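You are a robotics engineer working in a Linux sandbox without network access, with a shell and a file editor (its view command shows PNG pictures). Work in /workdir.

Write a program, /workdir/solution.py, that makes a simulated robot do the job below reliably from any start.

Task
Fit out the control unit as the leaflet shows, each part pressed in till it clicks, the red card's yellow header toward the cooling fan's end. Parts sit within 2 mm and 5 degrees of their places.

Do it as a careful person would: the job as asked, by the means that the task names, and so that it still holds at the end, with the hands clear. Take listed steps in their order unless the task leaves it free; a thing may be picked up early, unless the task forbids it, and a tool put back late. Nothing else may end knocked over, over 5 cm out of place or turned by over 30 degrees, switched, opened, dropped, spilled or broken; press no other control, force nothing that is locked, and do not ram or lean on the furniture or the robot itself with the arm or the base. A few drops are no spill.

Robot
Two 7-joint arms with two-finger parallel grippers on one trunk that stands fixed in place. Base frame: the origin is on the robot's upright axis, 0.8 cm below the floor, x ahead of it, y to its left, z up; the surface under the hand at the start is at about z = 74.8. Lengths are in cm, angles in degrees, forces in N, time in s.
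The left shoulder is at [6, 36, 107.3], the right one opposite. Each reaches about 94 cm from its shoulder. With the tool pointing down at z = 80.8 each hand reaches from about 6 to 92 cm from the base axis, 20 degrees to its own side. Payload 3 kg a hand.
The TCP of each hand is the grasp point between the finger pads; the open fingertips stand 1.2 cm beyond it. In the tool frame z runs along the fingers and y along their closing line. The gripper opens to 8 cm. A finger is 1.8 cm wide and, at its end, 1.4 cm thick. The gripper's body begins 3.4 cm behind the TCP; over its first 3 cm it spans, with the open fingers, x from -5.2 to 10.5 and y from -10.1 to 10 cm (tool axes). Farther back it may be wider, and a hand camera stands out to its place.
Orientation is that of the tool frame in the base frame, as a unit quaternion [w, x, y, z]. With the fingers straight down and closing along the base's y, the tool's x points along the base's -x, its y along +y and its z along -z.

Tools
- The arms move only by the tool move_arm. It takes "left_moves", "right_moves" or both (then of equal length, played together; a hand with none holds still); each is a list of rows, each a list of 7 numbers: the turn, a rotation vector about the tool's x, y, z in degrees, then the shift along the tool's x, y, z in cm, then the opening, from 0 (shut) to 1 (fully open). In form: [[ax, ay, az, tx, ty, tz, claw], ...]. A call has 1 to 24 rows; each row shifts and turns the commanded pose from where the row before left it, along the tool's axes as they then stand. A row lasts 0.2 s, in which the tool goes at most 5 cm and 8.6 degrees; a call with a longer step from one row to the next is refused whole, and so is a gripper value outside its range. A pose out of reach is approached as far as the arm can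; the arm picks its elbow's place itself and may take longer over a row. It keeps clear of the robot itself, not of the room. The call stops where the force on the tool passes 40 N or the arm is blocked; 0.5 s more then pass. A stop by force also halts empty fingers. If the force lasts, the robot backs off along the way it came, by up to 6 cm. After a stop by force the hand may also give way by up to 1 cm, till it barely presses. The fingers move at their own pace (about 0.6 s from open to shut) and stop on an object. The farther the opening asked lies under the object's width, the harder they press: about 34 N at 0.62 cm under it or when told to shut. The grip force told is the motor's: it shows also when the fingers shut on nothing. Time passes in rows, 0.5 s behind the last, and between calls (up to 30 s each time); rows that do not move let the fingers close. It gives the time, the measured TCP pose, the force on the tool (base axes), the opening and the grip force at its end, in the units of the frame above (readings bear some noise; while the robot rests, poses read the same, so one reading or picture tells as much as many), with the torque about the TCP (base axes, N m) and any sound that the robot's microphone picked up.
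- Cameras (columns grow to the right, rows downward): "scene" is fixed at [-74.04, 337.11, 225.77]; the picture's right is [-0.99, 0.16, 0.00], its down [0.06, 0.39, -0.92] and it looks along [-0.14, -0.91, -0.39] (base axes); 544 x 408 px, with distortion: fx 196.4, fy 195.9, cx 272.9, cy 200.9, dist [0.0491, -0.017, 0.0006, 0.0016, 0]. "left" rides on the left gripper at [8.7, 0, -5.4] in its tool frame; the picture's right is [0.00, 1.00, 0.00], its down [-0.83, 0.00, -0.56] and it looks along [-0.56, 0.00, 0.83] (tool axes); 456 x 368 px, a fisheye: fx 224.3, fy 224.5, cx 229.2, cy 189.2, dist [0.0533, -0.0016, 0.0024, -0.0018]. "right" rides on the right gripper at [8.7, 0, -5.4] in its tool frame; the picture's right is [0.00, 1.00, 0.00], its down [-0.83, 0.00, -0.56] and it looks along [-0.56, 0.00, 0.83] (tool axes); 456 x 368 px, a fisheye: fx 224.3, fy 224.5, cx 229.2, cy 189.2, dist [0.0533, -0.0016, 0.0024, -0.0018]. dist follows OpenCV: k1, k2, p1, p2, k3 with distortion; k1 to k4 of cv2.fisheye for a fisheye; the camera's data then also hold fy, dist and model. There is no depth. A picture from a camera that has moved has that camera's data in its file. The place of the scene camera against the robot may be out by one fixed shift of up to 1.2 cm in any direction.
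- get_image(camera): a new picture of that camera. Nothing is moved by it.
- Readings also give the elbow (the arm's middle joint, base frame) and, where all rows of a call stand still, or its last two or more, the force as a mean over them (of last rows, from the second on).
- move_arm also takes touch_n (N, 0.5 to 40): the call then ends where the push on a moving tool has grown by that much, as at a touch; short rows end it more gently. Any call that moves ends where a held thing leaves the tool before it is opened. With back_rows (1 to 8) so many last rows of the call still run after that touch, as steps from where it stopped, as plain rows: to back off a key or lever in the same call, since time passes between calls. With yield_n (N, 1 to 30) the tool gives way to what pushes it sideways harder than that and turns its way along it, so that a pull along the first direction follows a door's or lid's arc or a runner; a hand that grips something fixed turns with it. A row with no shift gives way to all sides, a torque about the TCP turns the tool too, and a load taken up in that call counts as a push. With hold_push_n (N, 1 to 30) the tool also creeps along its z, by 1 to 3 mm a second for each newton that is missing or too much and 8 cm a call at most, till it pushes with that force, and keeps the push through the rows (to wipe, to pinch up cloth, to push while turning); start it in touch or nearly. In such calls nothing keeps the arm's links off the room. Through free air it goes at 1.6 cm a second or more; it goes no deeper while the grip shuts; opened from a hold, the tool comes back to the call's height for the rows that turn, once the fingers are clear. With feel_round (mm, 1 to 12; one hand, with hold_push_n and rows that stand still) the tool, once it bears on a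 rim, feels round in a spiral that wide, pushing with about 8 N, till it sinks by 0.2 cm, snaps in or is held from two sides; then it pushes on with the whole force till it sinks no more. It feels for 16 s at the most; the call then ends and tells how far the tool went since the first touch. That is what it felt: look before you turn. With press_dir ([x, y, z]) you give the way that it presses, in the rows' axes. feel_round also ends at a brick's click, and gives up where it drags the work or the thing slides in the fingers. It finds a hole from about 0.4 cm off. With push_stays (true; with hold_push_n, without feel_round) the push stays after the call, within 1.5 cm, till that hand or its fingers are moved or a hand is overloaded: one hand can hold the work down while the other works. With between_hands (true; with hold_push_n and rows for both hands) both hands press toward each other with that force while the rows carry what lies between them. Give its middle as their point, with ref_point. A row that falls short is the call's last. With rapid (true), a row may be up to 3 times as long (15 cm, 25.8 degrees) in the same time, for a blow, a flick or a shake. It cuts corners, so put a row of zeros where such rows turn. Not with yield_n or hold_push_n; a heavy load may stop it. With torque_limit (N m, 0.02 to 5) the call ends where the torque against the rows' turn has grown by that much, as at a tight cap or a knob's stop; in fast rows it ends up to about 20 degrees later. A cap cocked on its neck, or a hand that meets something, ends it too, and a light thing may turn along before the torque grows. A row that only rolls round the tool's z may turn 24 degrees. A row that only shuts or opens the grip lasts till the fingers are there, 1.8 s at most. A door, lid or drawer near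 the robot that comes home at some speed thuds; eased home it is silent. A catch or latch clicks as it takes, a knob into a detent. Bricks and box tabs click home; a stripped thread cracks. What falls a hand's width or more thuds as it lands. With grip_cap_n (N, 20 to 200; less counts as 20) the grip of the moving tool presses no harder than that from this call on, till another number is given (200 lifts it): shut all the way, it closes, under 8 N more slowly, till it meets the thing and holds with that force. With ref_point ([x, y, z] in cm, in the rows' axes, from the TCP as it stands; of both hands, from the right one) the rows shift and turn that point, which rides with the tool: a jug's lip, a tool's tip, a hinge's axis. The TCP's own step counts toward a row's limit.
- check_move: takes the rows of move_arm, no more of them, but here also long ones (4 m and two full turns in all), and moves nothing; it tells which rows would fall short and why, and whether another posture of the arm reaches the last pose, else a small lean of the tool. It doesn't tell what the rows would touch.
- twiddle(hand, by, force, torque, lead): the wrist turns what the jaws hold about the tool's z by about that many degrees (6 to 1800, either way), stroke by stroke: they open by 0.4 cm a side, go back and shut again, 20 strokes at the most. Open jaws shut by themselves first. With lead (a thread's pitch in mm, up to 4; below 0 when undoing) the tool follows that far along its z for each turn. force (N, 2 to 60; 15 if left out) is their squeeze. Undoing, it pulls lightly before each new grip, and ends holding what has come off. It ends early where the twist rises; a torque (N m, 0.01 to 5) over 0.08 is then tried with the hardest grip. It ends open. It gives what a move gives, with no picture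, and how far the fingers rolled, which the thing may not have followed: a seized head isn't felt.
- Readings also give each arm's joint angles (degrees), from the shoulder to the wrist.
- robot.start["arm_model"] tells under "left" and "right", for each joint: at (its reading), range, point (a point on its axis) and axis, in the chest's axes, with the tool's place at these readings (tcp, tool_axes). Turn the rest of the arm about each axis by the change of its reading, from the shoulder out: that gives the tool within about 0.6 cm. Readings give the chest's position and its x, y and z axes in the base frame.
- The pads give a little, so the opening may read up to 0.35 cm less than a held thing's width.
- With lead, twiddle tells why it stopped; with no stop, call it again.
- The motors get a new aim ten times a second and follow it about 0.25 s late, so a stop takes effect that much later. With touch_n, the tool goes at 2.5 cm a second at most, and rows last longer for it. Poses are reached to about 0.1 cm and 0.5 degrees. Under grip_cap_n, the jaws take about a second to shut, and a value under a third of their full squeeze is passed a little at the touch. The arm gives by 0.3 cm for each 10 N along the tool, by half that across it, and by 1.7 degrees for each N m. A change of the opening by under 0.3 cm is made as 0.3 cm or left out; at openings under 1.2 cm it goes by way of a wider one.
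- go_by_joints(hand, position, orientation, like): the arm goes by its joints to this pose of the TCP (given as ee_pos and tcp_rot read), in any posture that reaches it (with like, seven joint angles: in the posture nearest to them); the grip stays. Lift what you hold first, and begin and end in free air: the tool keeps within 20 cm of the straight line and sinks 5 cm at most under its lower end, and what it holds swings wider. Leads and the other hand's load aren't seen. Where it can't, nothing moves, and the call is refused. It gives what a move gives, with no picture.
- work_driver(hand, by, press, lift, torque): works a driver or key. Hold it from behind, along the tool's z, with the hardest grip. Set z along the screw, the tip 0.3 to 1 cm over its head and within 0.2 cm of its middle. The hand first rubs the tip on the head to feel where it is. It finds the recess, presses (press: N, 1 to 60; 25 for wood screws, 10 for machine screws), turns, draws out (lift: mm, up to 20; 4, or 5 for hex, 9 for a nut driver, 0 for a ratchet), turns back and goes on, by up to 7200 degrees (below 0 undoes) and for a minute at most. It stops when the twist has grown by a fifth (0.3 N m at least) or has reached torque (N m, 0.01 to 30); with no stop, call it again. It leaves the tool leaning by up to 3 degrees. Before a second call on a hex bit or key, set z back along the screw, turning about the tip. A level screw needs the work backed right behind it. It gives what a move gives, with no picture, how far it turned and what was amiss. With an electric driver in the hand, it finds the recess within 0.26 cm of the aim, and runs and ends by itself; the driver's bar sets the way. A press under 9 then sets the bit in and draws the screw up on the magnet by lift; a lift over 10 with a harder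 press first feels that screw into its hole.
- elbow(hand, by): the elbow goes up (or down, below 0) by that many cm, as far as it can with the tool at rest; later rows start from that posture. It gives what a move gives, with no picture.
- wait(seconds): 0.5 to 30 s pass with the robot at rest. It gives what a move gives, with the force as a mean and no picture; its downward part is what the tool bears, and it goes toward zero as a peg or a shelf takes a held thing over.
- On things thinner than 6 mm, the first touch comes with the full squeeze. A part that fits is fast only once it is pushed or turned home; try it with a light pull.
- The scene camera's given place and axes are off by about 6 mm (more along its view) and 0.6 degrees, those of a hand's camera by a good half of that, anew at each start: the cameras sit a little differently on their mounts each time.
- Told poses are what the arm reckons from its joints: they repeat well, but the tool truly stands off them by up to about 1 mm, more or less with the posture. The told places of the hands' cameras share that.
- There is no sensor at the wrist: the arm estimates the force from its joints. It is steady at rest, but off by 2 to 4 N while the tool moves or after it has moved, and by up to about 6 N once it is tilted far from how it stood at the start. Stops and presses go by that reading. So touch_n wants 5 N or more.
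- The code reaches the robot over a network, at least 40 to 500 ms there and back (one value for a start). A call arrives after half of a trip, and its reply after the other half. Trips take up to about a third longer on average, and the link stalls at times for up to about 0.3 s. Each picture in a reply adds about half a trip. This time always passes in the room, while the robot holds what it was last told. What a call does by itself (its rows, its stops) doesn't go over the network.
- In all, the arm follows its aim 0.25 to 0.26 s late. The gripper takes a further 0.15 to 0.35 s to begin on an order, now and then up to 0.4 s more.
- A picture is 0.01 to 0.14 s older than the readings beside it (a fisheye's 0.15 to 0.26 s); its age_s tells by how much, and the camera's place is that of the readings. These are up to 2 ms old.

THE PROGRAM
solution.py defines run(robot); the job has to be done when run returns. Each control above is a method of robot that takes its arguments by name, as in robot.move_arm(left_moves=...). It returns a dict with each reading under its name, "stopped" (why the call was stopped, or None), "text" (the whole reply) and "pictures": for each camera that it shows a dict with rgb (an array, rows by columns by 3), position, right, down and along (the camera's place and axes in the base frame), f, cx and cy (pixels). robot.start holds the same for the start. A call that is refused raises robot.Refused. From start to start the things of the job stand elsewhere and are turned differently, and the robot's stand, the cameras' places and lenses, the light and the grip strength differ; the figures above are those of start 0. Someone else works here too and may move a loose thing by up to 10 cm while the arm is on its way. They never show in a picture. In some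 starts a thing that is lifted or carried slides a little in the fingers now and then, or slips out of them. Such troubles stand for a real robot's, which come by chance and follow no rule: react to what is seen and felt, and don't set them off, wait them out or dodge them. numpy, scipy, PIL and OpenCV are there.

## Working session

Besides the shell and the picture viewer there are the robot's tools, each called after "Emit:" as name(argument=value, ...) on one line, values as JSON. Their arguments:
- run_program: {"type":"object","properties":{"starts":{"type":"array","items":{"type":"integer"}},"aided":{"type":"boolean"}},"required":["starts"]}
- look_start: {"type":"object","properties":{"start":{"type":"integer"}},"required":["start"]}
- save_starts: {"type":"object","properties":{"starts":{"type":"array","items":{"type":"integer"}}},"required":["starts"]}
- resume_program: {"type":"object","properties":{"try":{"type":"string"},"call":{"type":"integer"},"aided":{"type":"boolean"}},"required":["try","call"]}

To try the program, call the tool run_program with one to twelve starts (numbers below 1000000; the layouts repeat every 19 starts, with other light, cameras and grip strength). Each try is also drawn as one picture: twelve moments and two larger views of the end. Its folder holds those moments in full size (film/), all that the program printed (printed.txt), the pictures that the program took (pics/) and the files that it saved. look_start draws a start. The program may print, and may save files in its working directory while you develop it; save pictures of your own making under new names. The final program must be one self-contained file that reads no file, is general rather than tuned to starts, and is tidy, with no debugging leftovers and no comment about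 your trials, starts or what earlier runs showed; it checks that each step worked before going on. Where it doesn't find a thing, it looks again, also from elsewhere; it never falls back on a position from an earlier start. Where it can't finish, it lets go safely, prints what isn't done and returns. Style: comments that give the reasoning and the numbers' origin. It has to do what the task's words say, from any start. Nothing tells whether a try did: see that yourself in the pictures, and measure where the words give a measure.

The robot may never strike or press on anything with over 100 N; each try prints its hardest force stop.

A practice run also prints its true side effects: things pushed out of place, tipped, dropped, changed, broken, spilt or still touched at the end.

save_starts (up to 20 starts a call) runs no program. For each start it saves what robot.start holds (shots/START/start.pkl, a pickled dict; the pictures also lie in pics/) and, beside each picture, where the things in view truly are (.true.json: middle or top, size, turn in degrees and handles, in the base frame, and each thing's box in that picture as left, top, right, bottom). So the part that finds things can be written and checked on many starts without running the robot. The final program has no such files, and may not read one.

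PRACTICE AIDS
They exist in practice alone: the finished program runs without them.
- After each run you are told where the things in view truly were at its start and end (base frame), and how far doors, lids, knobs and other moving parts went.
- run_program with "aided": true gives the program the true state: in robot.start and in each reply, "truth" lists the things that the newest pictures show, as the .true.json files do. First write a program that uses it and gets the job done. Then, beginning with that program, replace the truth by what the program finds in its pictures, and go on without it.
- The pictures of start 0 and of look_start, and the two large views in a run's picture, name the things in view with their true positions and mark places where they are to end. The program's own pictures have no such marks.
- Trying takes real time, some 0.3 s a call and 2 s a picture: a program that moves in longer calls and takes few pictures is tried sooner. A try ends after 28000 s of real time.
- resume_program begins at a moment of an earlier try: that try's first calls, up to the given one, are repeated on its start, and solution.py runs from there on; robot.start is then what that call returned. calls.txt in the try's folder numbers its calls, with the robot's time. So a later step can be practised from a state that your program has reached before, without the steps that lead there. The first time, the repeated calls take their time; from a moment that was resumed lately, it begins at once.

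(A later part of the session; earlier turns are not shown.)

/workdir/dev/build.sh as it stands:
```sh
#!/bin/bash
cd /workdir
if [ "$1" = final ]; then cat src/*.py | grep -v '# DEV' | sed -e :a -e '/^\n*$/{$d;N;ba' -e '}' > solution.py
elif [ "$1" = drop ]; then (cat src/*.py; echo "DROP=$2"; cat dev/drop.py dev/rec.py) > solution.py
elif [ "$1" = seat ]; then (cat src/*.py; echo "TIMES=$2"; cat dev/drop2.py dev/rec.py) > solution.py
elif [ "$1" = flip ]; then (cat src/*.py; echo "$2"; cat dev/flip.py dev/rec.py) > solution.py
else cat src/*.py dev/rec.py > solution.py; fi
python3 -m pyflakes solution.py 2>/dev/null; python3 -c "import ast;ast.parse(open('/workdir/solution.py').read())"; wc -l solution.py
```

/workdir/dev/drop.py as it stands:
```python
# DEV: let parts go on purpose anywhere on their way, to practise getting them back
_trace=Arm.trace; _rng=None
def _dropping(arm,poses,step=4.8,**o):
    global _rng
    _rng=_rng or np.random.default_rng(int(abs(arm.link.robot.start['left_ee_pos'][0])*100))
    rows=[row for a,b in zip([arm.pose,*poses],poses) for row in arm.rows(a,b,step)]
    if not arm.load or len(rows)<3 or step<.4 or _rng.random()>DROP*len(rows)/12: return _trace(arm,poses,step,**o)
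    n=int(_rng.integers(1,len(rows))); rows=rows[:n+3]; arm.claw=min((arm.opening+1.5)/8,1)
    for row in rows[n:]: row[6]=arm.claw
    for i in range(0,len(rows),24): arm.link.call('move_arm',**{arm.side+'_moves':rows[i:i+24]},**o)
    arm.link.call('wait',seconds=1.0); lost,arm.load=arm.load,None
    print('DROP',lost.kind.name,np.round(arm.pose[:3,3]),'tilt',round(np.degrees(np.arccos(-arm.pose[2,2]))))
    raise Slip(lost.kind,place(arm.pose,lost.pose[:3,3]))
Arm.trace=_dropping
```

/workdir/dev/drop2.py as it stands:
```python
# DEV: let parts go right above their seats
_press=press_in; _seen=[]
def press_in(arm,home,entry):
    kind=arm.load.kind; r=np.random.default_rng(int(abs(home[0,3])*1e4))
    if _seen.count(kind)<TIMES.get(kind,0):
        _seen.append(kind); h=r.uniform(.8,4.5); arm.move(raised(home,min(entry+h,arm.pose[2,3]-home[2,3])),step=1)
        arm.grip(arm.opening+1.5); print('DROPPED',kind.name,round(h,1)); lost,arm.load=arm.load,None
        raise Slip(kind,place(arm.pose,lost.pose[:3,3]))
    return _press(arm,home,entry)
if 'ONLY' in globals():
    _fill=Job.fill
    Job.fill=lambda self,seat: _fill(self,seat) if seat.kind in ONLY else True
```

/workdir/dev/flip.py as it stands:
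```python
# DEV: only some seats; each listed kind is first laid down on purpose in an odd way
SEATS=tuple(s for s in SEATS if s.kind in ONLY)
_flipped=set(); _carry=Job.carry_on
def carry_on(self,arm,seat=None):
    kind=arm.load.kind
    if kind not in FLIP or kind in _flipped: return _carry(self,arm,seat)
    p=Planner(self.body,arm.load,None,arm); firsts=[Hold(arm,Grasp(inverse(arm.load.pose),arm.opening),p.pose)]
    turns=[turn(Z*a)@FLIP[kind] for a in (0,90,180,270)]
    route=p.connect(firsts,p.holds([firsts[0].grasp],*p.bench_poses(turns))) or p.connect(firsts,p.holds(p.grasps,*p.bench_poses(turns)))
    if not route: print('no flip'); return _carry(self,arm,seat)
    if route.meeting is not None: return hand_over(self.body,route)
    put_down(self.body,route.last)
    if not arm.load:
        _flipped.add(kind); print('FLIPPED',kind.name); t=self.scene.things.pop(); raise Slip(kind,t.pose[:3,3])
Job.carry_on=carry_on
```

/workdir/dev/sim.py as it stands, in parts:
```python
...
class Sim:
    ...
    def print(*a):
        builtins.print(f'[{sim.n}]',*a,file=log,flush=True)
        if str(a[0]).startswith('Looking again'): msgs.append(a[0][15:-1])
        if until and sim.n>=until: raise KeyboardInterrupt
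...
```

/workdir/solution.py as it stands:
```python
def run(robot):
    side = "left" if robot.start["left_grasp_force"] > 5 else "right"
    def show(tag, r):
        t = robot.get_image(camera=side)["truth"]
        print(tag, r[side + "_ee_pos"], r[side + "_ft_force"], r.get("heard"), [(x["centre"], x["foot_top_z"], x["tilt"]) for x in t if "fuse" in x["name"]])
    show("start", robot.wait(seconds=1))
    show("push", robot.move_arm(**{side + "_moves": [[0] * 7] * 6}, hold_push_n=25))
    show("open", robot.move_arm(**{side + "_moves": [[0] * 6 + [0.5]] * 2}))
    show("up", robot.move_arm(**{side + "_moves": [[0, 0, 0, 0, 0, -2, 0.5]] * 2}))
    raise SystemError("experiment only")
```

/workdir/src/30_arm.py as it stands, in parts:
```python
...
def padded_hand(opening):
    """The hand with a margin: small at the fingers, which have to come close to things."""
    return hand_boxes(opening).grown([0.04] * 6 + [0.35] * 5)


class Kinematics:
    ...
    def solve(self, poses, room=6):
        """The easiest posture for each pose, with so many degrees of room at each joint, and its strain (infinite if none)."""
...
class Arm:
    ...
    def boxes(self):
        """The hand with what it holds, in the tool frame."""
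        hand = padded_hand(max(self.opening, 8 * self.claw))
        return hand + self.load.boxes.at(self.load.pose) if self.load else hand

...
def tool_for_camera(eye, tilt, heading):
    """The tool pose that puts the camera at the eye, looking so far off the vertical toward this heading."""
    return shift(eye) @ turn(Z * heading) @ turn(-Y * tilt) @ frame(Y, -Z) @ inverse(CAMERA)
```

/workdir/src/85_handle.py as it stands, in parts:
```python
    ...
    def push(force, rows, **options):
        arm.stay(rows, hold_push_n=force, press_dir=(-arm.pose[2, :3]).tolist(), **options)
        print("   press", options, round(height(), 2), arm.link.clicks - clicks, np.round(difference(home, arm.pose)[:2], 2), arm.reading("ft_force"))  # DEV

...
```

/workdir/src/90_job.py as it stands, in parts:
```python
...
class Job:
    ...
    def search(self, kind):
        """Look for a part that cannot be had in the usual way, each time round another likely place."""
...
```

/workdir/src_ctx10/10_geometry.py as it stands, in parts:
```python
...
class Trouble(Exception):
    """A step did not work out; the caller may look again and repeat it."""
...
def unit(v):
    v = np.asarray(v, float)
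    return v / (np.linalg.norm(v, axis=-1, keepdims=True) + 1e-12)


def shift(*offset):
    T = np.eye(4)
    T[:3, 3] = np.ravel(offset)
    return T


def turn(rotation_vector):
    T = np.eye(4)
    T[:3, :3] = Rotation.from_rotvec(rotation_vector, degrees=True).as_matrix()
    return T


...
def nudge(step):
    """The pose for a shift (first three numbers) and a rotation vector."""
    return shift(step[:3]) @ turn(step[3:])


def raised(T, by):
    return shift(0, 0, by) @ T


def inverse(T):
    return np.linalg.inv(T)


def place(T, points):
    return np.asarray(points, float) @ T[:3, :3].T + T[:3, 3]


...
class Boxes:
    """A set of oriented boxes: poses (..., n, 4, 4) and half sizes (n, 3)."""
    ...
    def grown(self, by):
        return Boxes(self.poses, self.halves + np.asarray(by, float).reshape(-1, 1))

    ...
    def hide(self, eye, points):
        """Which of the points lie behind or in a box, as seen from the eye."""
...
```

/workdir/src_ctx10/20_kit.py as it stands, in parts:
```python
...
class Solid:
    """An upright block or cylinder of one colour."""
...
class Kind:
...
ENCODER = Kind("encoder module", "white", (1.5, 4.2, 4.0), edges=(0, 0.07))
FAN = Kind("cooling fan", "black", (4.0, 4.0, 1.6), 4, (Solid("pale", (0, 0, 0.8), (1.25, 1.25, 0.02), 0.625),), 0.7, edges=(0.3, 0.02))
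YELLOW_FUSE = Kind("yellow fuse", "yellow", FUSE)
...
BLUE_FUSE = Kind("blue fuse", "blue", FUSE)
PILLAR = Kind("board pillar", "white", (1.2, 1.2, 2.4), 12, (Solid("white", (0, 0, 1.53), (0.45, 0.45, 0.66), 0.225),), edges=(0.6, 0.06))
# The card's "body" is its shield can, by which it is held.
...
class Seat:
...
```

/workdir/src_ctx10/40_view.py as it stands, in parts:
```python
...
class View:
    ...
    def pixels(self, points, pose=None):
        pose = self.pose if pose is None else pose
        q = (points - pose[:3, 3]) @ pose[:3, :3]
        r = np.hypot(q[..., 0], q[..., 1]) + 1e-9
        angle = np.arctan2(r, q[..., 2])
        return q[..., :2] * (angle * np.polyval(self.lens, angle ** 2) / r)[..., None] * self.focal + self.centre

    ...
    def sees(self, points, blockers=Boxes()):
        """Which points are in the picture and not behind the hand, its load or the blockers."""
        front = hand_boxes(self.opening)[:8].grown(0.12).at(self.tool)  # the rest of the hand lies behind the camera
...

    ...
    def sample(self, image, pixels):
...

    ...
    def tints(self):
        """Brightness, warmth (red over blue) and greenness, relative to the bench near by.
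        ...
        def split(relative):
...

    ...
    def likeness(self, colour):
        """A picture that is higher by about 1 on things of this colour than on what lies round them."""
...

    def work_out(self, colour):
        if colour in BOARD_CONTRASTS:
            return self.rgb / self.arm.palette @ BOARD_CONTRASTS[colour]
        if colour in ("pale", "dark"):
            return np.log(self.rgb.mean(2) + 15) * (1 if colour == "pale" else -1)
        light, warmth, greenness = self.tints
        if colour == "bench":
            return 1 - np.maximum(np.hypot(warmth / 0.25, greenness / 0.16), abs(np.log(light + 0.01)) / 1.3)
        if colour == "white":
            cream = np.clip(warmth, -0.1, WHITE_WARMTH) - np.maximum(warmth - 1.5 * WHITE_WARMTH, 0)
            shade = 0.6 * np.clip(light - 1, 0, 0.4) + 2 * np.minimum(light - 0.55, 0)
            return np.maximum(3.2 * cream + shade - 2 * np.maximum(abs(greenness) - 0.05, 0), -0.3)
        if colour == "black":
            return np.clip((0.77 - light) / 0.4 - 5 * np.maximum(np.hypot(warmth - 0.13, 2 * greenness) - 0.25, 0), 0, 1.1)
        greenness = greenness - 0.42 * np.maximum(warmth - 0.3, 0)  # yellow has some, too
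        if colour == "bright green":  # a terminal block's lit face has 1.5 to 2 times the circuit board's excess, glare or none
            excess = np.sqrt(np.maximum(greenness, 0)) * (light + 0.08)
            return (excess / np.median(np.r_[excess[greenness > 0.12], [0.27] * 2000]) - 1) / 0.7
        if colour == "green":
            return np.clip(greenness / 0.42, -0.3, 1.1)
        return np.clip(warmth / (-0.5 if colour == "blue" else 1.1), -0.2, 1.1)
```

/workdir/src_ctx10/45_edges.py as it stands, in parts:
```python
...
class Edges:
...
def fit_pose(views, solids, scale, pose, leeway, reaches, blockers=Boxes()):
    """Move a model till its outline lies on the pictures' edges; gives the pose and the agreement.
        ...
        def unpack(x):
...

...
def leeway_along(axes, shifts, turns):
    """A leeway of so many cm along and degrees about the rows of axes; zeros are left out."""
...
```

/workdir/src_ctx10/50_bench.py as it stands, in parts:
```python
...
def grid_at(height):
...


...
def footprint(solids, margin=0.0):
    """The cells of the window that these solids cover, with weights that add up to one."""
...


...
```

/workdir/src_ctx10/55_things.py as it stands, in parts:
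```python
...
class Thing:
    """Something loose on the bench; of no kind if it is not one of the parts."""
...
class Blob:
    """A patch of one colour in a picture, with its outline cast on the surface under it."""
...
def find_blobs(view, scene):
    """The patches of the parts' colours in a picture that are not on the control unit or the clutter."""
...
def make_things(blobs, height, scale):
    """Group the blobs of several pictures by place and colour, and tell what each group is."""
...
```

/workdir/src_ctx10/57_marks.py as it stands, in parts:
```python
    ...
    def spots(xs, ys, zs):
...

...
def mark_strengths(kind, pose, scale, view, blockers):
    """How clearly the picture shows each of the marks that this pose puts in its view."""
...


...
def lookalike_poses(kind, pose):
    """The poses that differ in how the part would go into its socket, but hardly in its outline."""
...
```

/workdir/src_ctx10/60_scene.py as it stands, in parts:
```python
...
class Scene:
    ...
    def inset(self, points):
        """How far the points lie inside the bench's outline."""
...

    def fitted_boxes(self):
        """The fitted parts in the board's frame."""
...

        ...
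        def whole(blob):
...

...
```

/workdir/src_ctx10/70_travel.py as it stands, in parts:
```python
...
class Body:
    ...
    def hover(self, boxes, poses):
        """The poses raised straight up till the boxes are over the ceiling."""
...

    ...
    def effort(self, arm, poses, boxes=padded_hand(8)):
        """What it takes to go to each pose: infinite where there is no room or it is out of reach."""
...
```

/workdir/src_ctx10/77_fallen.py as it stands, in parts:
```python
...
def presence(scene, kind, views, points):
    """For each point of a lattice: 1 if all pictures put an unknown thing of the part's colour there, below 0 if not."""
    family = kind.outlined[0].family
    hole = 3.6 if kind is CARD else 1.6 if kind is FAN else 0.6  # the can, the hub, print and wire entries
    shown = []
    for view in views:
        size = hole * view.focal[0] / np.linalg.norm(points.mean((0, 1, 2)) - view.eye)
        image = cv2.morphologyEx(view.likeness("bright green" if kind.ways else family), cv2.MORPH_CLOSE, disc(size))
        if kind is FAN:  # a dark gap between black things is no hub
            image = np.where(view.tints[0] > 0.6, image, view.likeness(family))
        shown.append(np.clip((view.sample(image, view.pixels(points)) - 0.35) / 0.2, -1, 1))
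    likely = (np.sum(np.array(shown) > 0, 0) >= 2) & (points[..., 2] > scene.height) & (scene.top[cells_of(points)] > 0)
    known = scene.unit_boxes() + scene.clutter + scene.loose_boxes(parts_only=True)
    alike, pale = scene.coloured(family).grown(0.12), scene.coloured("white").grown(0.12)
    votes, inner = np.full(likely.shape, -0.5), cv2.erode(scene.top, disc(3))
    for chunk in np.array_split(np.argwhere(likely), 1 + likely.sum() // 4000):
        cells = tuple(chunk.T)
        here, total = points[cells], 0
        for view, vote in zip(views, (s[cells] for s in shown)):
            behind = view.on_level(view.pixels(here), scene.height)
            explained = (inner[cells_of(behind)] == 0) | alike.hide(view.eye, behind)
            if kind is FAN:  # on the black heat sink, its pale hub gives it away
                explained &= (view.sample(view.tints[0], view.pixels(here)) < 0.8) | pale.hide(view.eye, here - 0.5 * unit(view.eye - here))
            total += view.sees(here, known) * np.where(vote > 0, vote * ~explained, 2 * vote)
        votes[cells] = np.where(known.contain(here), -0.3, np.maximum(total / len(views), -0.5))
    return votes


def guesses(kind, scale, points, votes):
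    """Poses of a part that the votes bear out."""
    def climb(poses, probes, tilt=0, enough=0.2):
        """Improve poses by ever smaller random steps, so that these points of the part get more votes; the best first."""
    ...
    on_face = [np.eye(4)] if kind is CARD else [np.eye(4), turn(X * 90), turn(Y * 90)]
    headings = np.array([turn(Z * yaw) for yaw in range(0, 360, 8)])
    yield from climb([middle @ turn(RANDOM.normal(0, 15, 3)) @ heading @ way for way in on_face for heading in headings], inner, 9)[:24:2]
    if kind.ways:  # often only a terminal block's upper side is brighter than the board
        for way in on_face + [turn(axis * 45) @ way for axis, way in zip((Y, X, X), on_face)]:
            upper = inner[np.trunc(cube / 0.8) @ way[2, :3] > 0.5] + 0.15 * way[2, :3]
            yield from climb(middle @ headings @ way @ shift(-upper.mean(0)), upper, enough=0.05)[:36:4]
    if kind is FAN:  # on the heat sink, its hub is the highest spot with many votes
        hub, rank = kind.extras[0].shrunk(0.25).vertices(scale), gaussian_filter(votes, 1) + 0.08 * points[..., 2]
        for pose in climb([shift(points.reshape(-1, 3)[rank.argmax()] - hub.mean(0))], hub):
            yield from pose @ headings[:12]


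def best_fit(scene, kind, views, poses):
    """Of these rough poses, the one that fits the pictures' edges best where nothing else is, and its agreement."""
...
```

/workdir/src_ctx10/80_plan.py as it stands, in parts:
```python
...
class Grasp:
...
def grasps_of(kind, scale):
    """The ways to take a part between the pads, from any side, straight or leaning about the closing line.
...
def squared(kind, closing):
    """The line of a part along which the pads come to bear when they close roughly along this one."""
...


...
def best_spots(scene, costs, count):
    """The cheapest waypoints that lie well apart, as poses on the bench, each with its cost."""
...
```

```bash
cd /workdir && rm -rf /tmp/src_before && cp -r src /tmp/src_before && cat > /tmp/wrap.txt <<'E'
@20:11
FAMILY = {"orange": "warm", "red": "warm", "yellow": "warm", "brass": "warm",
          "socket": "black", "header": "green", "pale": "white"}
@20:67
HUB = Solid("pale", (0, 0, 0.8), (1.25, 1.25, 0.02), 0.625)
FAN = Kind("cooling fan", "black", (4.0, 4.0, 1.6), 4, (HUB,), 0.7, edges=(0.3, 0.02))
@20:71
PIN = Solid("white", (0, 0, 1.53), (0.45, 0.45, 0.66), 0.225)
PILLAR = Kind("board pillar", "white", (1.2, 1.2, 2.4), 12, (PIN,), edges=(0.6, 0.06))
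@20:92
    tuple(Seat(kind, x, 6.2, 0.2, 0.8) for kind, x in ((ORANGE_RELAY, -12), (BLUE_RELAY, -7.5), (ORANGE_RELAY, -3))),
@20:111
CAPACITORS = tuple(Solid(colour, (5.5, y, 0.6), (0.9, 0.9, 1.2), 0.45)
                   for y in (4.6, 7.2) for colour in ("white", "black"))  # they may pass for either
@20:117-118
LANDMARKS = (CIRCUIT_BOARD, *(replace(s, middle=(*s.middle[:2], s.size[2]), size=(*s.size[:2], 0))
                              if s.colour == "header" else s for s in SOCKETS))
@20:120
REST = (Solid("white", (0, 0, 0.15), (8.0, 2.3, 0.3)),
        *(Solid("white", (x, 0, 0.6), (0.8, 5.7, 1.2)) for x in (-2.9, 2.9)))
@30:58
        """What turns a told pose into the true one in this posture, if the joints stand so far off their readings."""
@30:76
            damped = J.transpose(0, 2, 1) @ J + 1e-3 * np.eye(6)
            step = drift + (J @ np.linalg.solve(damped, missing[..., None]))[..., 0]
@30:82
        """A cost for a joint near its stop, an elbow stretched or swung far out, or a reach under the other arm."""
@30:89
        """For each pose the easiest posture with so much room at each joint, and its strain (infinite if none)."""
@40:110
            tinge = np.maximum(np.hypot(warmth - 0.13, 2 * greenness) - 0.25, 0)
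            return np.clip((0.77 - light) / 0.4 - 5 * tinge, 0, 1.1)
@40:112
        if colour == "bright green":  # a terminal block's lit face has 1.5 to 2 times the circuit board's excess
@45:63
        profile, colours = (np.mean([view.sample(image, across + k * beside) for k in (-1, 0, 1)], 0)
                            for image in (likeness, view.rgb))
@45:128
            flaws = {arm: np.split(own, [6]) for arm, own in zip(arms, np.split(x[5:], 2))}
            return pose @ nudge([*x[:3], 0, 0, x[3]]), x[4], flaws
@45:137
        fit = least_squares(misses, x, loss="cauchy", f_scale=reach / 3, x_scale="jac", max_nfev=10)
        pose, scale, flaws = unpack(fit.x)
@50:29
    """The bench's colour in this camera: brighter than the circuit board, bluer than the floor and the leaflet."""
@50:85
        turning = cv2.getRotationMatrix2D((len(WINDOW) // 2,) * 2, yaw, scale)
        turned = cv2.warpAffine(pattern, turning, pattern.shape[:2])
@50:95
    surround = footprint([CHASSIS], 2) - footprint([CHASSIS], 0.5)
    weights = 4 * surround, black - footprint([CHASSIS]), (green - black) / 2
@50:104
    """The boxes of the card's rest: it is whiter than the free bench round it, and no bench shows through it."""
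@50:116
    """The leaflet's stand, from its patch in the map of hidden bench: it rises from the front edge and leans back."""
@55:64-65
                blobs.append(Blob(view, colour, shadow, known.hide(view.eye, shadow), area,
                                  np.linalg.norm(ray) / view.focal[0], greenness > -0.1 * warmth, middle[:2]))
@55:109
            slope = np.dstack([spread.mean(1)[:, None, None] * BEARINGS, -cast / offset[:, 2:]])
            slopes.append(weight * slope[..., :unknowns])
@55:111
        step = np.linalg.solve(transposed @ J, transposed @ np.hstack(misses)[..., None])[..., 0]
        poses[:, :unknowns, 3] += np.clip(step, -1.5, 1.5)
@55:144
            box = Boxes([np.eye(4)], [(size[0] / 2 + flange, size[1] / 2 + flange, top)])
            things.append(Thing(None, pose, box, misfits))
@57:11-12
        return [("dark", spots(entries, [side * y], (0.4, 0.5, 0.6)), spots(entries, [side * y], (-0.5, -0.2)),
                 side * Y) for side in (-1, 1)]
@57:45
    """The card's outline is the same from both faces. It lies face down if red shows in place of its can."""
@60:44
        moved_rest = [t.boxes.at(t.pose) for t in self.things
                      if not t.kind and family == "white" and t.boxes.halves[0, 1] > 2]
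@60:69
        self.outline = cv2.convexHull(np.float32(np.vstack([p for p in pieces if len(p) > len(pieces[0]) / 20])))
@60:72
        on_board = place(inverse(self.board), grid_at(0))[..., :2]
        off_board = (abs(on_board) > np.array(CHASSIS.size[:2]) * self.scale / 2 + 1).any(-1)
@60:74
        # With its rest, the card would be wide enough to pass for clutter. A red spool has a misfit of 1.7 or more.
@60:95
        blobs = [blob for view in views for blob in find_blobs(view, self) if whole(blob)]
        return make_things(blobs, self.height, self.scale)
@70:32
        """From where the hand goes down to this pose: over the ceiling, in its pads' plane, to pass a tilted part."""
@70:44
        """Ground plans for the way to a goal: with a load over the open bench, then straight, then by mid range."""
@70:111
        """Bring the load low over a spot, or near it, with the tool leaning as in a pose in which the load lies flat.
@70:116-117
        ways = list(itertools.product((0, 6, 12), (0, 45, -45)))
        homeward = unit(arm.shoulder[:2] - spot[:2, 3])
        goals = self.hover(arm.boxes(), [shift(*spot[:2, 3] + short * homeward, 0) @ turn(Z * yaw) @ tipped
                                         for short, yaw in ways])
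@75:67-68
    poses = [tool_for_camera(centre + (1.4 if farther else 1) * place(turn(Z * bearing), (12.5, 0, 14.5)),
                             tilt, bearing + 180 + aside) for farther, bearing, (aside, tilt) in ways]
@75:73
    """A picture of the thing from a new side, facing the most of these poses' marks; None if no hand gets near."""
@75:82
        for view in views:
            cost[i] += np.interp(unit(eye - centre) @ unit(view.eye - centre), (0.6, 0.95, 1), (0, 3, 12))
@75:84
    costs = np.array([cost + body.effort(arm, poses) - np.clip(arm.sign * centre[1] / 15, -1.5, 1.5)
                      for arm in body.arms])
@75:114
        table.append([mark_strengths(thing.kind, pose, scene.scale, view, blockers)
                      for pose in lookalike_poses(thing.kind, own)])
@75:119
    """Look closely at a thing till it is clear how it lies and which end is its top; None if it is not that part."""
@75:140
        thing.pose, thing.views = poses[best], views
        thing.top_known = clear or len(unseen) == 1 or strengths[best] > faint
@77:6
    """For each point of a lattice: 1 if all pictures put an unknown thing of the part's colour there, else less."""
@77:27
                behind_pale = pale.hide(view.eye, here - 0.5 * unit(view.eye - here))
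                explained &= (view.sample(view.tints[0], view.pixels(here)) < 0.8) | behind_pale
@77:36
        """Improve poses by ever smaller random steps till these points of the part get the most votes; best first."""
@77:39
            cells = np.moveaxis(spots, -1, 0) / np.ptp(points[:2, 0, 0, 0])
            return map_coordinates(votes, cells, order=1, cval=-0.5).mean(1)
@77:56
    seeds = [middle @ turn(RANDOM.normal(0, 15, 3)) @ heading @ way for way in on_face for heading in headings]
    yield from climb(seeds, inner, 9)[:24:2]
@77:81
    """The part of this kind that lies, in any way, at this spot; None unless pictures from all round bear that out."""
@77:87
    votes = presence(scene, kind, views, points)
    pose, agreed = best_fit(scene, kind, views, guesses(kind, scene.scale, points, votes))
@80:58
        if approach[2]:
            depth = hold - half[2] if approach[2] < 0 else below_top
        else:
            depth = min(half @ abs(approach) - 0.2, 0.85)
@80:65
        cost = (abs(lean) / 20) ** 1.5 + 2 * abs(closing[2])
        grasps.append(Grasp(shift(origin + middle * closing) @ pose, width, cost))
@80:67-69
        for x, yaw, lean in itertools.product((-2.6, 2.6), (0, 180), (0, 15, -15, 30, -30)):
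            pads = shift(x * X + scale * np.array(PLATE.middle)) @ turn(Z * yaw) @ turn(Y * lean)
            grasps.append(Grasp(pads @ shift(-PAD_POINTS.mean(0)), scale * PLATE.size[1], abs(lean) / 20))
@80:81
    lines = AXES[2:] if kind is CARD else AXES  # no card stands on end
    if kind is PILLAR:
        lines = [*lines, unit(closing * (1, 1, 0))]
@80:98
    """A grasp from above, maybe askew, shallow or off the middle, by five numbers from -1 to 1; None if unsafe."""
@80:132
        apart = all(np.linalg.norm(WAYPOINTS[i] - WAYPOINTS[chosen], axis=1) > 6)
        if np.isfinite(costs[i]) and len(chosen) < count and apart:
@80:145
        # How far the farther arm has to reach to each waypoint.
        self.stretch = np.max([np.linalg.norm(WAYPOINTS - a.shoulder[:2], axis=1) for a in body.arms], 0)
@80:157
        posts = Boxes([np.eye(4)], [(0.1, 0.1, 6)]).at(spots)
        room = np.minimum(posts.gap(self.obstacles, 8), self.scene.inset(WAYPOINTS))
@80:159-160
        bulk = padded_hand(8)[6:].at(raised(TOOL_DOWN, FINGERTIP))
        barred = np.mean([bulk.at(spots @ turn(Z * yaw)).gap(self.obstacles, 0.5) < 0.3
                          for yaw in range(0, 360, 45)], 0)
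@80:172-173
        band = np.digitize(self.stretch, (62, 68, 74, 80, 86), right=True)
        return [spot for i in range(5)
                for spot in best_spots(self.scene, np.where(band == i, costs - costs.min(), np.inf), 2)]
@80:192
            holds += [replace(hold, arm=arm, cost=hold.cost + strain)
                      for (hold, _, _), strain in zip(found, strains) if np.isfinite(strain)]
@80:196
        """Grasps for where the proper ones have no room or reach: random ones, the best varied again and again."""
@80:208
            changes = RANDOM.normal(0, spread, (12 * len(best), 5)) * (0.03, 0.15, 0.1, 0.3, 0.3)
            varied = np.repeat(best, 12, 0) + changes
@80:216
        """Poses of the part, turned in these ways, so high over the free spots, and their costs: flatter is better."""
@80:296
        # The card has to lie face up to show its header.
        if self.seat and (self.thing.top_known or self.thing.kind is CARD):
@85:71
    # Short rows at the end, where the fingertips come near the bench.
    way = [shift(short * unit((above - goal)[:3, 3])) @ goal for short in (0.45, 0.3, 0.15, 0)]
@85:77
        raise Trouble(f"the hand met something beside the {name}" if touched else f"the fingers missed the {name}")
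@85:116
    bare = view.sample(view.likeness("bench"), view.pixels(points))[view.sees(points, view.held.grown(1.0))]
    if (bare < 0.2).sum() > 6:
@85:128-129
    leeway = leeway_along(np.eye(3), (0.5, 0.5, 0.1), (0, 0, 1))
    fitted = scene.fitted_boxes().at(scene.board)
    board, agreed = fit_pose([view], LANDMARKS, scene.scale, scene.board, leeway, (5, 3, 2), fitted)
@90:81
        """Move away the parts that lie so near the board that no hand could take them once this seat is filled."""
@90:93
        near = [t for t in scene.things if t.kind in wanted and t.boxes.at(t.pose).gap(added, 12) < 12]
        for thing in list(filter(hemmed_in, near)):
E
python3 - <<'E'
import glob,re,collections
ed=collections.defaultdict(list)
for blk in re.split(r'^@(?=\d\d:)',open('/tmp/wrap.txt').read(),flags=re.M)[1:]:
    head,text=blk.split('\n',1); f,r=head.split(':'); a,b=(r.split('-')*2)[:2] if '-' not in r else r.split('-')
    ed[f].append((int(a),int(b),text))
for f,es in ed.items():
    p=glob.glob(f'/workdir/src/{f}_*.py')[0]; L=open(p).read().splitlines(True)
    for a,b,t in sorted(es,reverse=True): L[a-1:b]=[t]
    open(p,'w').write(''.join(L))
E
sed -i 's/kind.extras\[0\].shrunk(0.25)/HUB.shrunk(0.25)/' src/77_fallen.py
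diff -r /tmp/src_before src | grep '^<' | awk 'length($0)<=122' | cut -c1-130; dev/build.sh final; awk 'length($0)>120' solution.py; grep -n "HUB\|PIN\b" dev/sim.py | head -3
```

```text
<                               for s in SOCKETS))
<                                   greenness > -0.1 * warmth, middle[:2]))
<                 for side in (-1, 1)]
<         ways, homeward = list(itertools.product((0, 6, 12), (0, 45, -45))), unit(arm.shoulder[:2] - spot[:2, 3])
<              for farther, bearing, (aside, tilt) in ways]
<         hub, rank = kind.extras[0].shrunk(0.25).vertices(scale), gaussian_filter(votes, 1) + 0.08 * points[..., 2]
<                          scale * PLATE.size[1], abs(lean) / 20)
<                    for x, yaw, lean in itertools.product((-2.6, 2.6), (0, 180), (0, 15, -15, 30, -30))]
<         return [spot for near, far in itertools.pairwise((0, 62, 68, 74, 80, 86))
<                              (5, 3, 2), scene.fitted_boxes().at(scene.board))
2361 solution.py
```

```bash
cd /workdir && cat > dev/lint.py <<'E'
import ast,re,sys,builtins,collections
src=open('/workdir/solution.py').read(); t=ast.parse(src)
loads=collections.Counter(n.id for n in ast.walk(t) if isinstance(n,ast.Name) and isinstance(n.ctx,ast.Load))
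attrs=collections.Counter(n.attr for n in ast.walk(t) if isinstance(n,ast.Attribute) and isinstance(n.ctx,ast.Load))
top=set()
for n in t.body:
    if isinstance(n,(ast.Import,ast.ImportFrom)): top|={(a.asname or a.name) for a in n.names}
    elif isinstance(n,(ast.FunctionDef,ast.ClassDef)):
        if n.name in top: print('twice',n.name)
        top.add(n.name)
    elif isinstance(n,ast.Assign):
        for x in [x.id for tg in n.targets for x in ast.walk(tg) if isinstance(x,ast.Name)]:
            if x in top: print('twice',x)
            top.add(x)
print('unused top',[x for x in top if not loads[x]])
for c in t.body:
    if isinstance(c,ast.ClassDef):
        for m in c.body:
            if isinstance(m,ast.FunctionDef) and not m.name.startswith('__') and not attrs[m.name]: print('unused method',c.name,m.name)
print('unused attrs',{n.attr for n in ast.walk(t) if isinstance(n,ast.Attribute) and isinstance(n.ctx,ast.Store) and not attrs[n.attr]})
fs=[f for f in t.body if isinstance(f,ast.FunctionDef)]+[m for c in t.body if isinstance(c,ast.ClassDef) for m in c.body if isinstance(m,ast.FunctionDef)]
for f in fs:
    st={n.id for n in ast.walk(f) if isinstance(n,ast.Name) and isinstance(n.ctx,ast.Store)}|{a.arg for n in ast.walk(f) if isinstance(n,ast.arguments) for a in n.args+n.kwonlyargs+[x for x in(n.vararg,n.kwarg) if x]}|{n.name for n in ast.walk(f) if isinstance(n,(ast.FunctionDef,ast.ExceptHandler)) and n is not f and n.name}
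    ld={n.id for n in ast.walk(f) if isinstance(n,ast.Name) and isinstance(n.ctx,ast.Load)}
    if st-ld-{'_','self','cls'}: print('unused local',f.name,st-ld-{'_','self'})
    if ld-st-top-set(dir(builtins)): print('UNDEFINED',f.name,ld-st-top-set(dir(builtins)))
print([l.strip()[:90] for l in src.split('\n') if re.search(r'\bprint\(',l)])
print([l.strip()[:100] for l in src.split('\n') if re.search(r'(#|""").*\b(start \d|trial|runs?\b|earlier|debug|TODO)',l)])
E
python3 dev/lint.py; python3 - <<'E'
import glob,sys,types
import numpy as np
def ld(d,n):
    m=types.ModuleType(n); sys.modules[n]=m
    exec(''.join(open(f).read() for f in sorted(glob.glob(d+'/*.py'))),m.__dict__); return m
a,b=ld('/tmp/src_before','a'),ld('/workdir/src','b')
print(repr(a.LANDMARKS)==repr(b.LANDMARKS),repr(a.SEATS)==repr(b.SEATS),repr(a.REST)==repr(b.REST),repr(a.CAPACITORS)==repr(b.CAPACITORS))
print(all(np.allclose(x.pose,y.pose) and x.width==y.width and x.cost==y.cost for k,l in zip(a.KINDS,b.KINDS) for x,y in zip(a.grasps_of(k,1.03),b.grasps_of(l,1.03),strict=True)))
vs=a.unit(np.random.randn(50,3)); print(all(np.allclose(a.squared(k,v),b.squared(l,v)) for k,l in zip(a.KINDS,b.KINDS) for v in vs))
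E
(timeout 560 python3 dev/sim.py 601 2>&1 | tail -3 | cut -c1-400) & (timeout 560 python3 dev/sim.py 1602 2>&1 | tail -3| cut -c1-400); wait
```

```text
unused top []
unused attrs set()
['print(f"Looking for it: {slip}.")', 'print(f"Looking again: {trouble}.")', 'print(f"At the end: {trouble}.")', 'print(f"The {seat.kind.name} is in.")', 'print("Not fitted: " + ", ".join(kind.name for kind in missing) if missing else "All parts']
['# measured on the board at each run.', 'cut: np.ndarray  # where that outline runs along a known thing, which may hide more of it']
True True True True
True
True
601 ok 765 181s slip moved | 
1602 ok 872 237s moved slip slip moved | 
```

```bash
cd /workdir
dev/build.sh
```

```text
2420 solution.py
```

Emit:
run_program(starts=[222,223,224,225,226,227,228])

```text
start 222: the program ran to its end; ended at 1804 s after 838 calls; force stops 0; side effects: none; picture: runs/036_start222/film.png
truly, at the start (base frame, cm): control chassis middle [54.7, 12.8, 76.5], turned -78.0 degrees; plug-in relay middle [40.2, 34.0, 75.5], turned -112.0 degrees; plug-in relay middle [37.6, 26.9, 75.5], turned -16.0 degrees; plug-in relay middle [69.0, 21.8, 75.5], turned 170.0 degrees; cartridge fuse middle [52.8, 43.7, 75.0], turned -43.0 degrees; cartridge fuse middle [53.6, 32.4, 75.0], turned -161.0 degrees; cartridge fuse middle [31.0, 20.7, 75.0], turned -58.0 degrees; three-way terminal block middle [64.9, 33.8, 75.1], turned -113.0 degrees; five-way terminal block middle [41.6, -1.4, 75.1], turned 19.0 degrees; two-way terminal block middle [42.7, 9.7, 75.1], turned -47.0 degrees; four-way terminal block middle [57.6, 37.0, 75.1], turned 81.0 degrees; encoder module middle [54.3, -6.4, 75.1], turned -118.0 degrees; cooling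 fan middle [62.3, -23.8, 75.2], turned 142.0 degrees; board pillar middle [49.1, -13.3, 75.0], turned -54.0 degrees; board pillar middle [32.0, 15.5, 75.0], turned 152.0 degrees; board pillar middle [34.7, 6.3, 75.0], turned -11.0 degrees
truly, at the end (base frame, cm): control chassis middle [54.7, 12.8, 76.5], turned -78.0 degrees; plug-in relay middle [58.3, 26.3, 78.1], turned -78.0 degrees; plug-in relay middle [59.3, 21.7, 78.2], turned -79.0 degrees; plug-in relay middle [60.3, 17.2, 78.1], turned 102.0 degrees; cartridge fuse middle [51.9, 25.5, 77.6], turned 102.0 degrees; cartridge fuse middle [52.7, 21.9, 77.6], turned 103.0 degrees; cartridge fuse middle [53.5, 18.4, 77.6], turned -78.0 degrees; three-way terminal block middle [45.4, 22.4, 77.5], turned -78.0 degrees; five-way terminal block middle [46.9, 15.3, 77.5], turned 102.0 degrees; two-way terminal block middle [48.4, 8.2, 77.5], turned -78.0 degrees; four-way terminal block middle [50.0, 1.1, 77.5], turned -78.0 degrees; encoder module middle [61.4, 12.1, 78.3], turned 103.0 degrees; cooling fan middle [63.0, 3.9, 79.0], turned -168.0 degrees; board pillar middle [54.9, 2.2, 77.7], turned 163.0 degrees; board pillar middle [58.4, 2.9, 77.7], turned -167.0 degrees; board pillar middle [56.4, 12.1, 77.7], turned -168.0 degrees
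[838] All parts are fitted.
[838] cpu 151 time 1803.7

start 223: the program ran to its end; ended at 2206 s after 935 calls; force stops 1, the hardest at 56 N; side effects: none; picture: runs/036_start223/film.png
truly, at the start (base frame, cm): control chassis middle [48.4, 21.7, 76.8], turned -89.0 degrees; plug-in relay middle [47.9, 43.2, 75.8], turned -59.0 degrees; plug-in relay middle [55.9, 47.8, 75.8], turned 69.0 degrees; plug-in relay middle [54.1, 57.5, 75.8], turned -37.0 degrees; cartridge fuse middle [69.4, 21.5, 75.4], turned 106.0 degrees; cartridge fuse middle [38.6, 55.1, 75.4], turned -97.0 degrees; cartridge fuse middle [39.7, 43.2, 75.4], turned 116.0 degrees; three-way terminal block middle [63.0, 24.6, 75.6], turned 86.0 degrees; five-way terminal block middle [32.5, 40.2, 75.6], turned 93.0 degrees; two-way terminal block middle [65.5, 38.2, 75.6], turned 138.0 degrees; four-way terminal block middle [48.4, -0.3, 75.6], turned -26.0 degrees; encoder module middle [65.0, -8.0, 75.6], turned -33.0 degrees; cooling fan middle [77.5, 6.4, 75.6], turned -37.0 degrees; board pillar middle [70.7, 1.1, 75.4], turned 134.0 degrees; board pillar middle [34.5, -4.0, 75.4], turned 17.0 degrees; board pillar middle [65.2, -2.3, 75.4], turned -174.0 degrees
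truly, at the end (base frame, cm): control chassis middle [48.4, 21.7, 76.8], turned -89.0 degrees; plug-in relay middle [54.3, 33.6, 78.4], turned 91.0 degrees; plug-in relay middle [54.4, 29.2, 78.4], turned 92.0 degrees; plug-in relay middle [54.5, 24.7, 78.4], turned 91.0 degrees; cartridge fuse middle [48.2, 34.1, 77.9], turned -89.0 degrees; cartridge fuse middle [48.2, 30.6, 77.9], turned -89.0 degrees; cartridge fuse middle [48.3, 27.2, 77.9], turned 91.0 degrees; three-way terminal block middle [41.5, 32.5, 77.8], turned -89.0 degrees; five-way terminal block middle [41.6, 25.6, 77.8], turned 91.0 degrees; two-way terminal block middle [41.7, 18.6, 77.8], turned 91.0 degrees; four-way terminal block middle [41.8, 11.7, 77.8], turned 91.0 degrees; encoder module middle [54.5, 19.9, 78.6], turned 91.0 degrees; cooling fan middle [54.4, 11.9, 79.2], turned -90.0 degrees; board pillar middle [50.0, 11.8, 77.9], turned 139.0 degrees; board pillar middle [46.6, 11.8, 77.9], turned 151.0 degrees; logic card middle [48.2, 16.3, 79.6], turned -89.0 degrees
[935] All parts are fitted.
[935] cpu 142 time 2205.8

start 224: the program ran to its end; ended at 1684 s after 802 calls; force stops 0; side effects: none; picture: runs/036_start224/film.png
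truly, at the start (base frame, cm): control chassis middle [49.3, 16.7, 77.1], turned 103.0 degrees; plug-in relay middle [66.3, 30.0, 76.1], turned 9.0 degrees; plug-in relay middle [62.0, 37.2, 76.1], turned 140.0 degrees; plug-in relay middle [31.5, 34.1, 76.1], turned 62.0 degrees; cartridge fuse middle [54.8, 38.1, 75.6], turned 141.0 degrees; cartridge fuse middle [33.5, 48.8, 75.6], turned 163.0 degrees; cartridge fuse middle [65.0, 13.9, 75.6], turned -172.0 degrees; three-way terminal block middle [58.2, 48.5, 75.7], turned -100.0 degrees; five-way terminal block middle [38.8, 41.3, 75.7], turned 141.0 degrees; two-way terminal block middle [34.2, -1.7, 75.7], turned -104.0 degrees; four-way terminal block middle [48.6, 39.0, 75.7], turned -163.0 degrees; encoder module middle [62.9, -23.2, 75.7], turned 126.0 degrees; cooling fan middle [59.2, -7.2, 75.8], turned 64.0 degrees; board pillar middle [32.4, 22.0, 75.6], turned 30.0 degrees; board pillar middle [50.0, -3.8, 75.6], turned -38.0 degrees; board pillar middle [67.7, 1.6, 75.6], turned -110.0 degrees
truly, at the end (base frame, cm): control chassis middle [49.2, 16.7, 77.1], turned 103.0 degrees; cartridge fuse middle [52.2, 3.5, 78.3], turned -78.0 degrees; three-way terminal block middle [59.0, 6.7, 78.2], turned -78.0 degrees; four-way terminal block middle [54.1, 28.8, 78.2], turned -78.0 degrees; cooling fan middle [40.5, 25.8, 79.7], turned 103.0 degrees; board pillar middle [48.9, 27.7, 78.3], turned 164.0 degrees; board pillar middle [45.3, 26.9, 78.3], turned 12.0 degrees; logic card middle [48.2, 22.5, 80.1], turned 103.0 degrees; screw carton middle [78.9, 74.1, 78.3], turned -88.0 degrees; leaflet middle [78.0, 33.9, 88.5], turned -85.0 degrees; ear plug tub middle [49.1, -90.7, 77.6], turned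 -81.0 degrees; lens cleaner bottle middle [57.6, -93.4, 78.7], turned -81.0 degrees
[802] All parts are fitted.
[802] cpu 123 time 1683.7

start 225: the program ran to its end; ended at 1757 s after 802 calls; force stops 0; side effects: none; picture: runs/036_start225/film.png
truly, at the start (base frame, cm): control chassis middle [52.4, -9.9, 75.4], turned -94.0 degrees; plug-in relay middle [39.3, -17.0, 74.4], turned 11.0 degrees; plug-in relay middle [46.2, 24.5, 74.4], turned 142.0 degrees; plug-in relay middle [60.7, 13.2, 74.4], turned -135.0 degrees; cartridge fuse middle [64.6, 7.8, 74.0], turned 38.0 degrees; cartridge fuse middle [62.4, 27.2, 74.0], turned 126.0 degrees; cartridge fuse middle [47.5, 19.1, 74.0], turned 17.0 degrees; three-way terminal block middle [31.2, 8.2, 74.1], turned -126.0 degrees; five-way terminal block middle [50.0, 31.8, 74.1], turned -124.0 degrees; two-way terminal block middle [68.9, 1.4, 74.1], turned 96.0 degrees; four-way terminal block middle [53.3, 15.7, 74.1], turned -64.0 degrees; encoder module middle [54.1, -42.5, 74.1], turned 161.0 degrees; cooling fan middle [34.2, -24.3, 74.2], turned 71.0 degrees; board pillar middle [60.1, -31.8, 74.0], turned -113.0 degrees; board pillar middle [68.2, -6.9, 74.0], turned -143.0 degrees; board pillar middle [37.5, -5.6, 74.0], turned -81.0 degrees
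truly, at the end (base frame, cm): control chassis middle [52.3, -9.9, 75.4], turned -94.0 degrees; plug-in relay middle [59.1, 1.2, 76.9], turned 86.0 degrees; plug-in relay middle [58.7, -3.2, 76.9], turned 86.0 degrees; plug-in relay middle [58.4, -7.5, 76.9], turned 86.0 degrees; cartridge fuse middle [53.1, 2.1, 76.4], turned 86.0 degrees; cartridge fuse middle [52.9, -1.2, 76.4], turned 85.0 degrees; cartridge fuse middle [52.6, -4.6, 76.4], turned 86.0 degrees; three-way terminal block middle [46.5, 1.2, 76.3], turned 86.0 degrees; five-way terminal block middle [46.0, -5.6, 76.3], turned 86.0 degrees; two-way terminal block middle [45.5, -12.3, 76.3], turned -94.0 degrees; four-way terminal block middle [45.0, -19.1, 76.3], turned 86.0 degrees; encoder module middle [58.1, -12.3, 77.1], turned -94.0 degrees; cooling fan middle [57.3, -20.0, 77.7], turned -94.0 degrees; board pillar middle [53.6, -11.0, 76.5], turned 176.0 degrees; board pillar middle [50.4, -10.7, 76.5], turned 175.0 degrees; board pillar middle [49.7, -19.4, 76.5], turned 146.0 degrees
[802] All parts are fitted.
[802] cpu 134 time 1757.4

start 226: the program ran to its end; ended at 1730 s after 787 calls; force stops 0; side effects: none; picture: runs/036_start226/film.png
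truly, at the start (base frame, cm): control chassis middle [68.2, 7.1, 77.0], turned -86.0 degrees; plug-in relay middle [70.3, 43.2, 76.0], turned 20.0 degrees; plug-in relay middle [43.6, 17.6, 76.0], turned 7.0 degrees; plug-in relay middle [61.3, 32.3, 76.0], turned 123.0 degrees; cartridge fuse middle [78.0, 26.5, 75.5], turned 160.0 degrees; cartridge fuse middle [72.0, 31.8, 75.5], turned -135.0 degrees; cartridge fuse middle [69.3, 37.5, 75.5], turned -88.0 degrees; three-way terminal block middle [77.4, 34.2, 75.7], turned -166.0 degrees; five-way terminal block middle [50.0, -10.5, 75.7], turned 47.0 degrees; two-way terminal block middle [50.2, 11.7, 75.7], turned -88.0 degrees; four-way terminal block middle [59.6, 50.0, 75.7], turned 178.0 degrees; encoder module middle [58.7, -26.3, 75.7], turned 75.0 degrees; cooling fan middle [79.8, -18.2, 75.7], turned -64.0 degrees; board pillar middle [84.2, -1.2, 75.5], turned -28.0 degrees; board pillar middle [50.1, 2.8, 75.5], turned 122.0 degrees; board pillar middle [55.6, 3.1, 75.5], turned 106.0 degrees
truly, at the end (base frame, cm): control chassis middle [68.2, 7.2, 77.0], turned -86.0 degrees; plug-in relay middle [73.8, 20.1, 78.7], turned -86.0 degrees; plug-in relay middle [74.1, 15.4, 78.7], turned -86.0 degrees; plug-in relay middle [74.5, 10.7, 78.7], turned -86.0 degrees; cartridge fuse middle [67.3, 20.2, 78.1], turned -86.0 degrees; cartridge fuse middle [67.5, 16.6, 78.1], turned 93.0 degrees; cartridge fuse middle [67.8, 12.9, 78.2], turned 94.0 degrees; three-way terminal block middle [60.3, 18.1, 78.0], turned -87.0 degrees; five-way terminal block middle [60.8, 10.8, 78.0], turned -86.0 degrees; two-way terminal block middle [61.3, 3.5, 78.0], turned 94.0 degrees; four-way terminal block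 middle [61.8, -3.8, 78.0], turned -86.0 degrees; encoder module middle [74.8, 5.5, 78.9], turned -86.0 degrees; cooling fan middle [75.2, -2.9, 79.5], turned 94.0 degrees; board pillar middle [70.5, -3.2, 78.2], turned -161.0 degrees; board pillar middle [66.3, 6.0, 78.2], turned 153.0 degrees; board pillar middle [66.9, -3.4, 78.2], turned 154.0 degrees
[787] All parts are fitted.
[787] cpu 176 time 1729.8

start 227: the program ran to its end; ended at 2546 s after 1138 calls; force stops 0; side effects: none; picture: runs/036_start227/film.png
truly, at the start (base frame, cm): control chassis middle [68.6, -11.7, 76.7], turned -96.0 degrees; plug-in relay middle [84.0, -10.8, 75.6], turned -142.0 degrees; plug-in relay middle [73.1, 16.0, 75.6], turned -141.0 degrees; plug-in relay middle [56.6, 17.3, 75.6], turned -33.0 degrees; cartridge fuse middle [80.3, 7.5, 75.1], turned -126.0 degrees; cartridge fuse middle [62.4, 20.6, 75.1], turned -2.0 degrees; cartridge fuse middle [65.9, 31.3, 75.1], turned -38.0 degrees; three-way terminal block middle [54.4, -11.5, 75.3], turned -25.0 degrees; five-way terminal block middle [52.6, -4.9, 75.3], turned -38.0 degrees; two-way terminal block middle [87.8, 16.0, 75.3], turned 131.0 degrees; four-way terminal block middle [53.8, 3.4, 75.3], turned 118.0 degrees; encoder module middle [77.5, -52.9, 75.3], turned -105.0 degrees; cooling fan middle [49.5, -22.2, 75.3], turned -70.0 degrees; board pillar middle [59.5, 10.7, 75.1], turned -166.0 degrees; board pillar middle [72.0, 8.2, 75.1], turned 129.0 degrees; board pillar middle [69.6, -35.2, 75.1], turned 129.0 degrees
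truly, at the end (base frame, cm): control chassis middle [68.6, -11.7, 76.7], turned -97.0 degrees; plug-in relay middle [75.5, -9.3, 78.3], turned 84.0 degrees; plug-in relay middle [76.1, -4.5, 78.3], turned 83.0 degrees; plug-in relay middle [76.6, 0.2, 78.3], turned 83.0 degrees; cartridge fuse middle [70.1, 1.5, 77.8], turned 84.0 degrees; cartridge fuse middle [69.7, -2.2, 77.8], turned 84.0 degrees; cartridge fuse middle [69.2, -5.9, 77.8], turned 84.0 degrees; three-way terminal block middle [62.7, 0.8, 77.7], turned 83.0 degrees; five-way terminal block middle [61.9, -6.6, 77.7], turned 83.0 degrees; two-way terminal block middle [61.0, -14.0, 77.7], turned 83.0 degrees; four-way terminal block middle [60.2, -21.4, 77.7], turned -96.0 degrees; encoder module middle [75.0, -14.6, 78.6], turned 83.0 degrees; cooling fan middle [73.7, -23.0, 79.2], turned 83.0 degrees; board pillar middle [66.5, -12.5, 77.8], turned 143.0 degrees; board pillar middle [70.1, -12.9, 77.8], turned -36.0 degrees; board pillar middle [69.0, -22.4, 77.8], turned 162.0 degrees
[1138] All parts are fitted.
[1138] cpu 253 time 2546.3

start 228: the program ran to its end; ended at 1848 s after 858 calls; force stops 0; side effects: none; picture: runs/036_start228/film.png
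truly, at the start (base frame, cm): control chassis middle [64.1, 9.9, 77.0], turned 80.0 degrees; plug-in relay middle [62.1, 43.5, 75.9], turned 145.0 degrees; plug-in relay middle [43.0, 30.1, 75.9], turned -9.0 degrees; plug-in relay middle [78.6, 33.2, 75.9], turned 25.0 degrees; cartridge fuse middle [58.2, 33.9, 75.4], turned -115.0 degrees; cartridge fuse middle [62.2, 56.1, 75.4], turned 70.0 degrees; cartridge fuse middle [45.7, 20.0, 75.4], turned 153.0 degrees; three-way terminal block middle [67.8, 33.2, 75.6], turned 45.0 degrees; five-way terminal block middle [46.3, 42.1, 75.6], turned -135.0 degrees; two-way terminal block middle [69.1, 39.7, 75.6], turned -149.0 degrees; four-way terminal block middle [73.9, 46.5, 75.6], turned -107.0 degrees; encoder module middle [69.1, -32.8, 75.6], turned 10.0 degrees; cooling fan middle [46.3, -20.8, 75.6], turned 120.0 degrees; board pillar middle [48.2, 48.2, 75.4], turned 45.0 degrees; board pillar middle [65.2, -16.9, 75.4], turned -135.0 degrees; board pillar middle [73.8, -12.8, 75.4], turned -83.0 degrees
truly, at the end (base frame, cm): control chassis middle [64.1, 9.9, 77.0], turned 80.0 degrees; plug-in relay middle [55.4, -1.7, 78.7], turned 81.0 degrees; plug-in relay middle [56.2, 3.0, 78.7], turned 81.0 degrees; plug-in relay middle [57.0, 7.8, 78.7], turned 81.0 degrees; cartridge fuse middle [61.9, -3.3, 78.1], turned -99.0 degrees; cartridge fuse middle [62.5, 0.4, 78.1], turned -99.0 degrees; cartridge fuse middle [63.1, 4.1, 78.1], turned -100.0 degrees; three-way terminal block middle [69.3, -2.9, 78.0], turned -100.0 degrees; five-way terminal block middle [70.6, 4.5, 78.0], turned 80.0 degrees; two-way terminal block middle [71.8, 11.9, 78.0], turned -100.0 degrees; four-way terminal block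 middle [73.1, 19.3, 78.0], turned 80.0 degrees; encoder module middle [57.9, 13.2, 78.9], turned -100.0 degrees; cooling fan middle [59.5, 21.6, 79.5], turned 171.0 degrees; board pillar middle [62.7, 11.2, 78.2], turned -10.0 degrees; board pillar middle [67.9, 20.1, 78.2], turned 170.0 degrees; board pillar middle [64.3, 20.8, 78.2], turned -16.0 degrees
[858] All parts are fitted.
[858] cpu 142 time 1847.5
```

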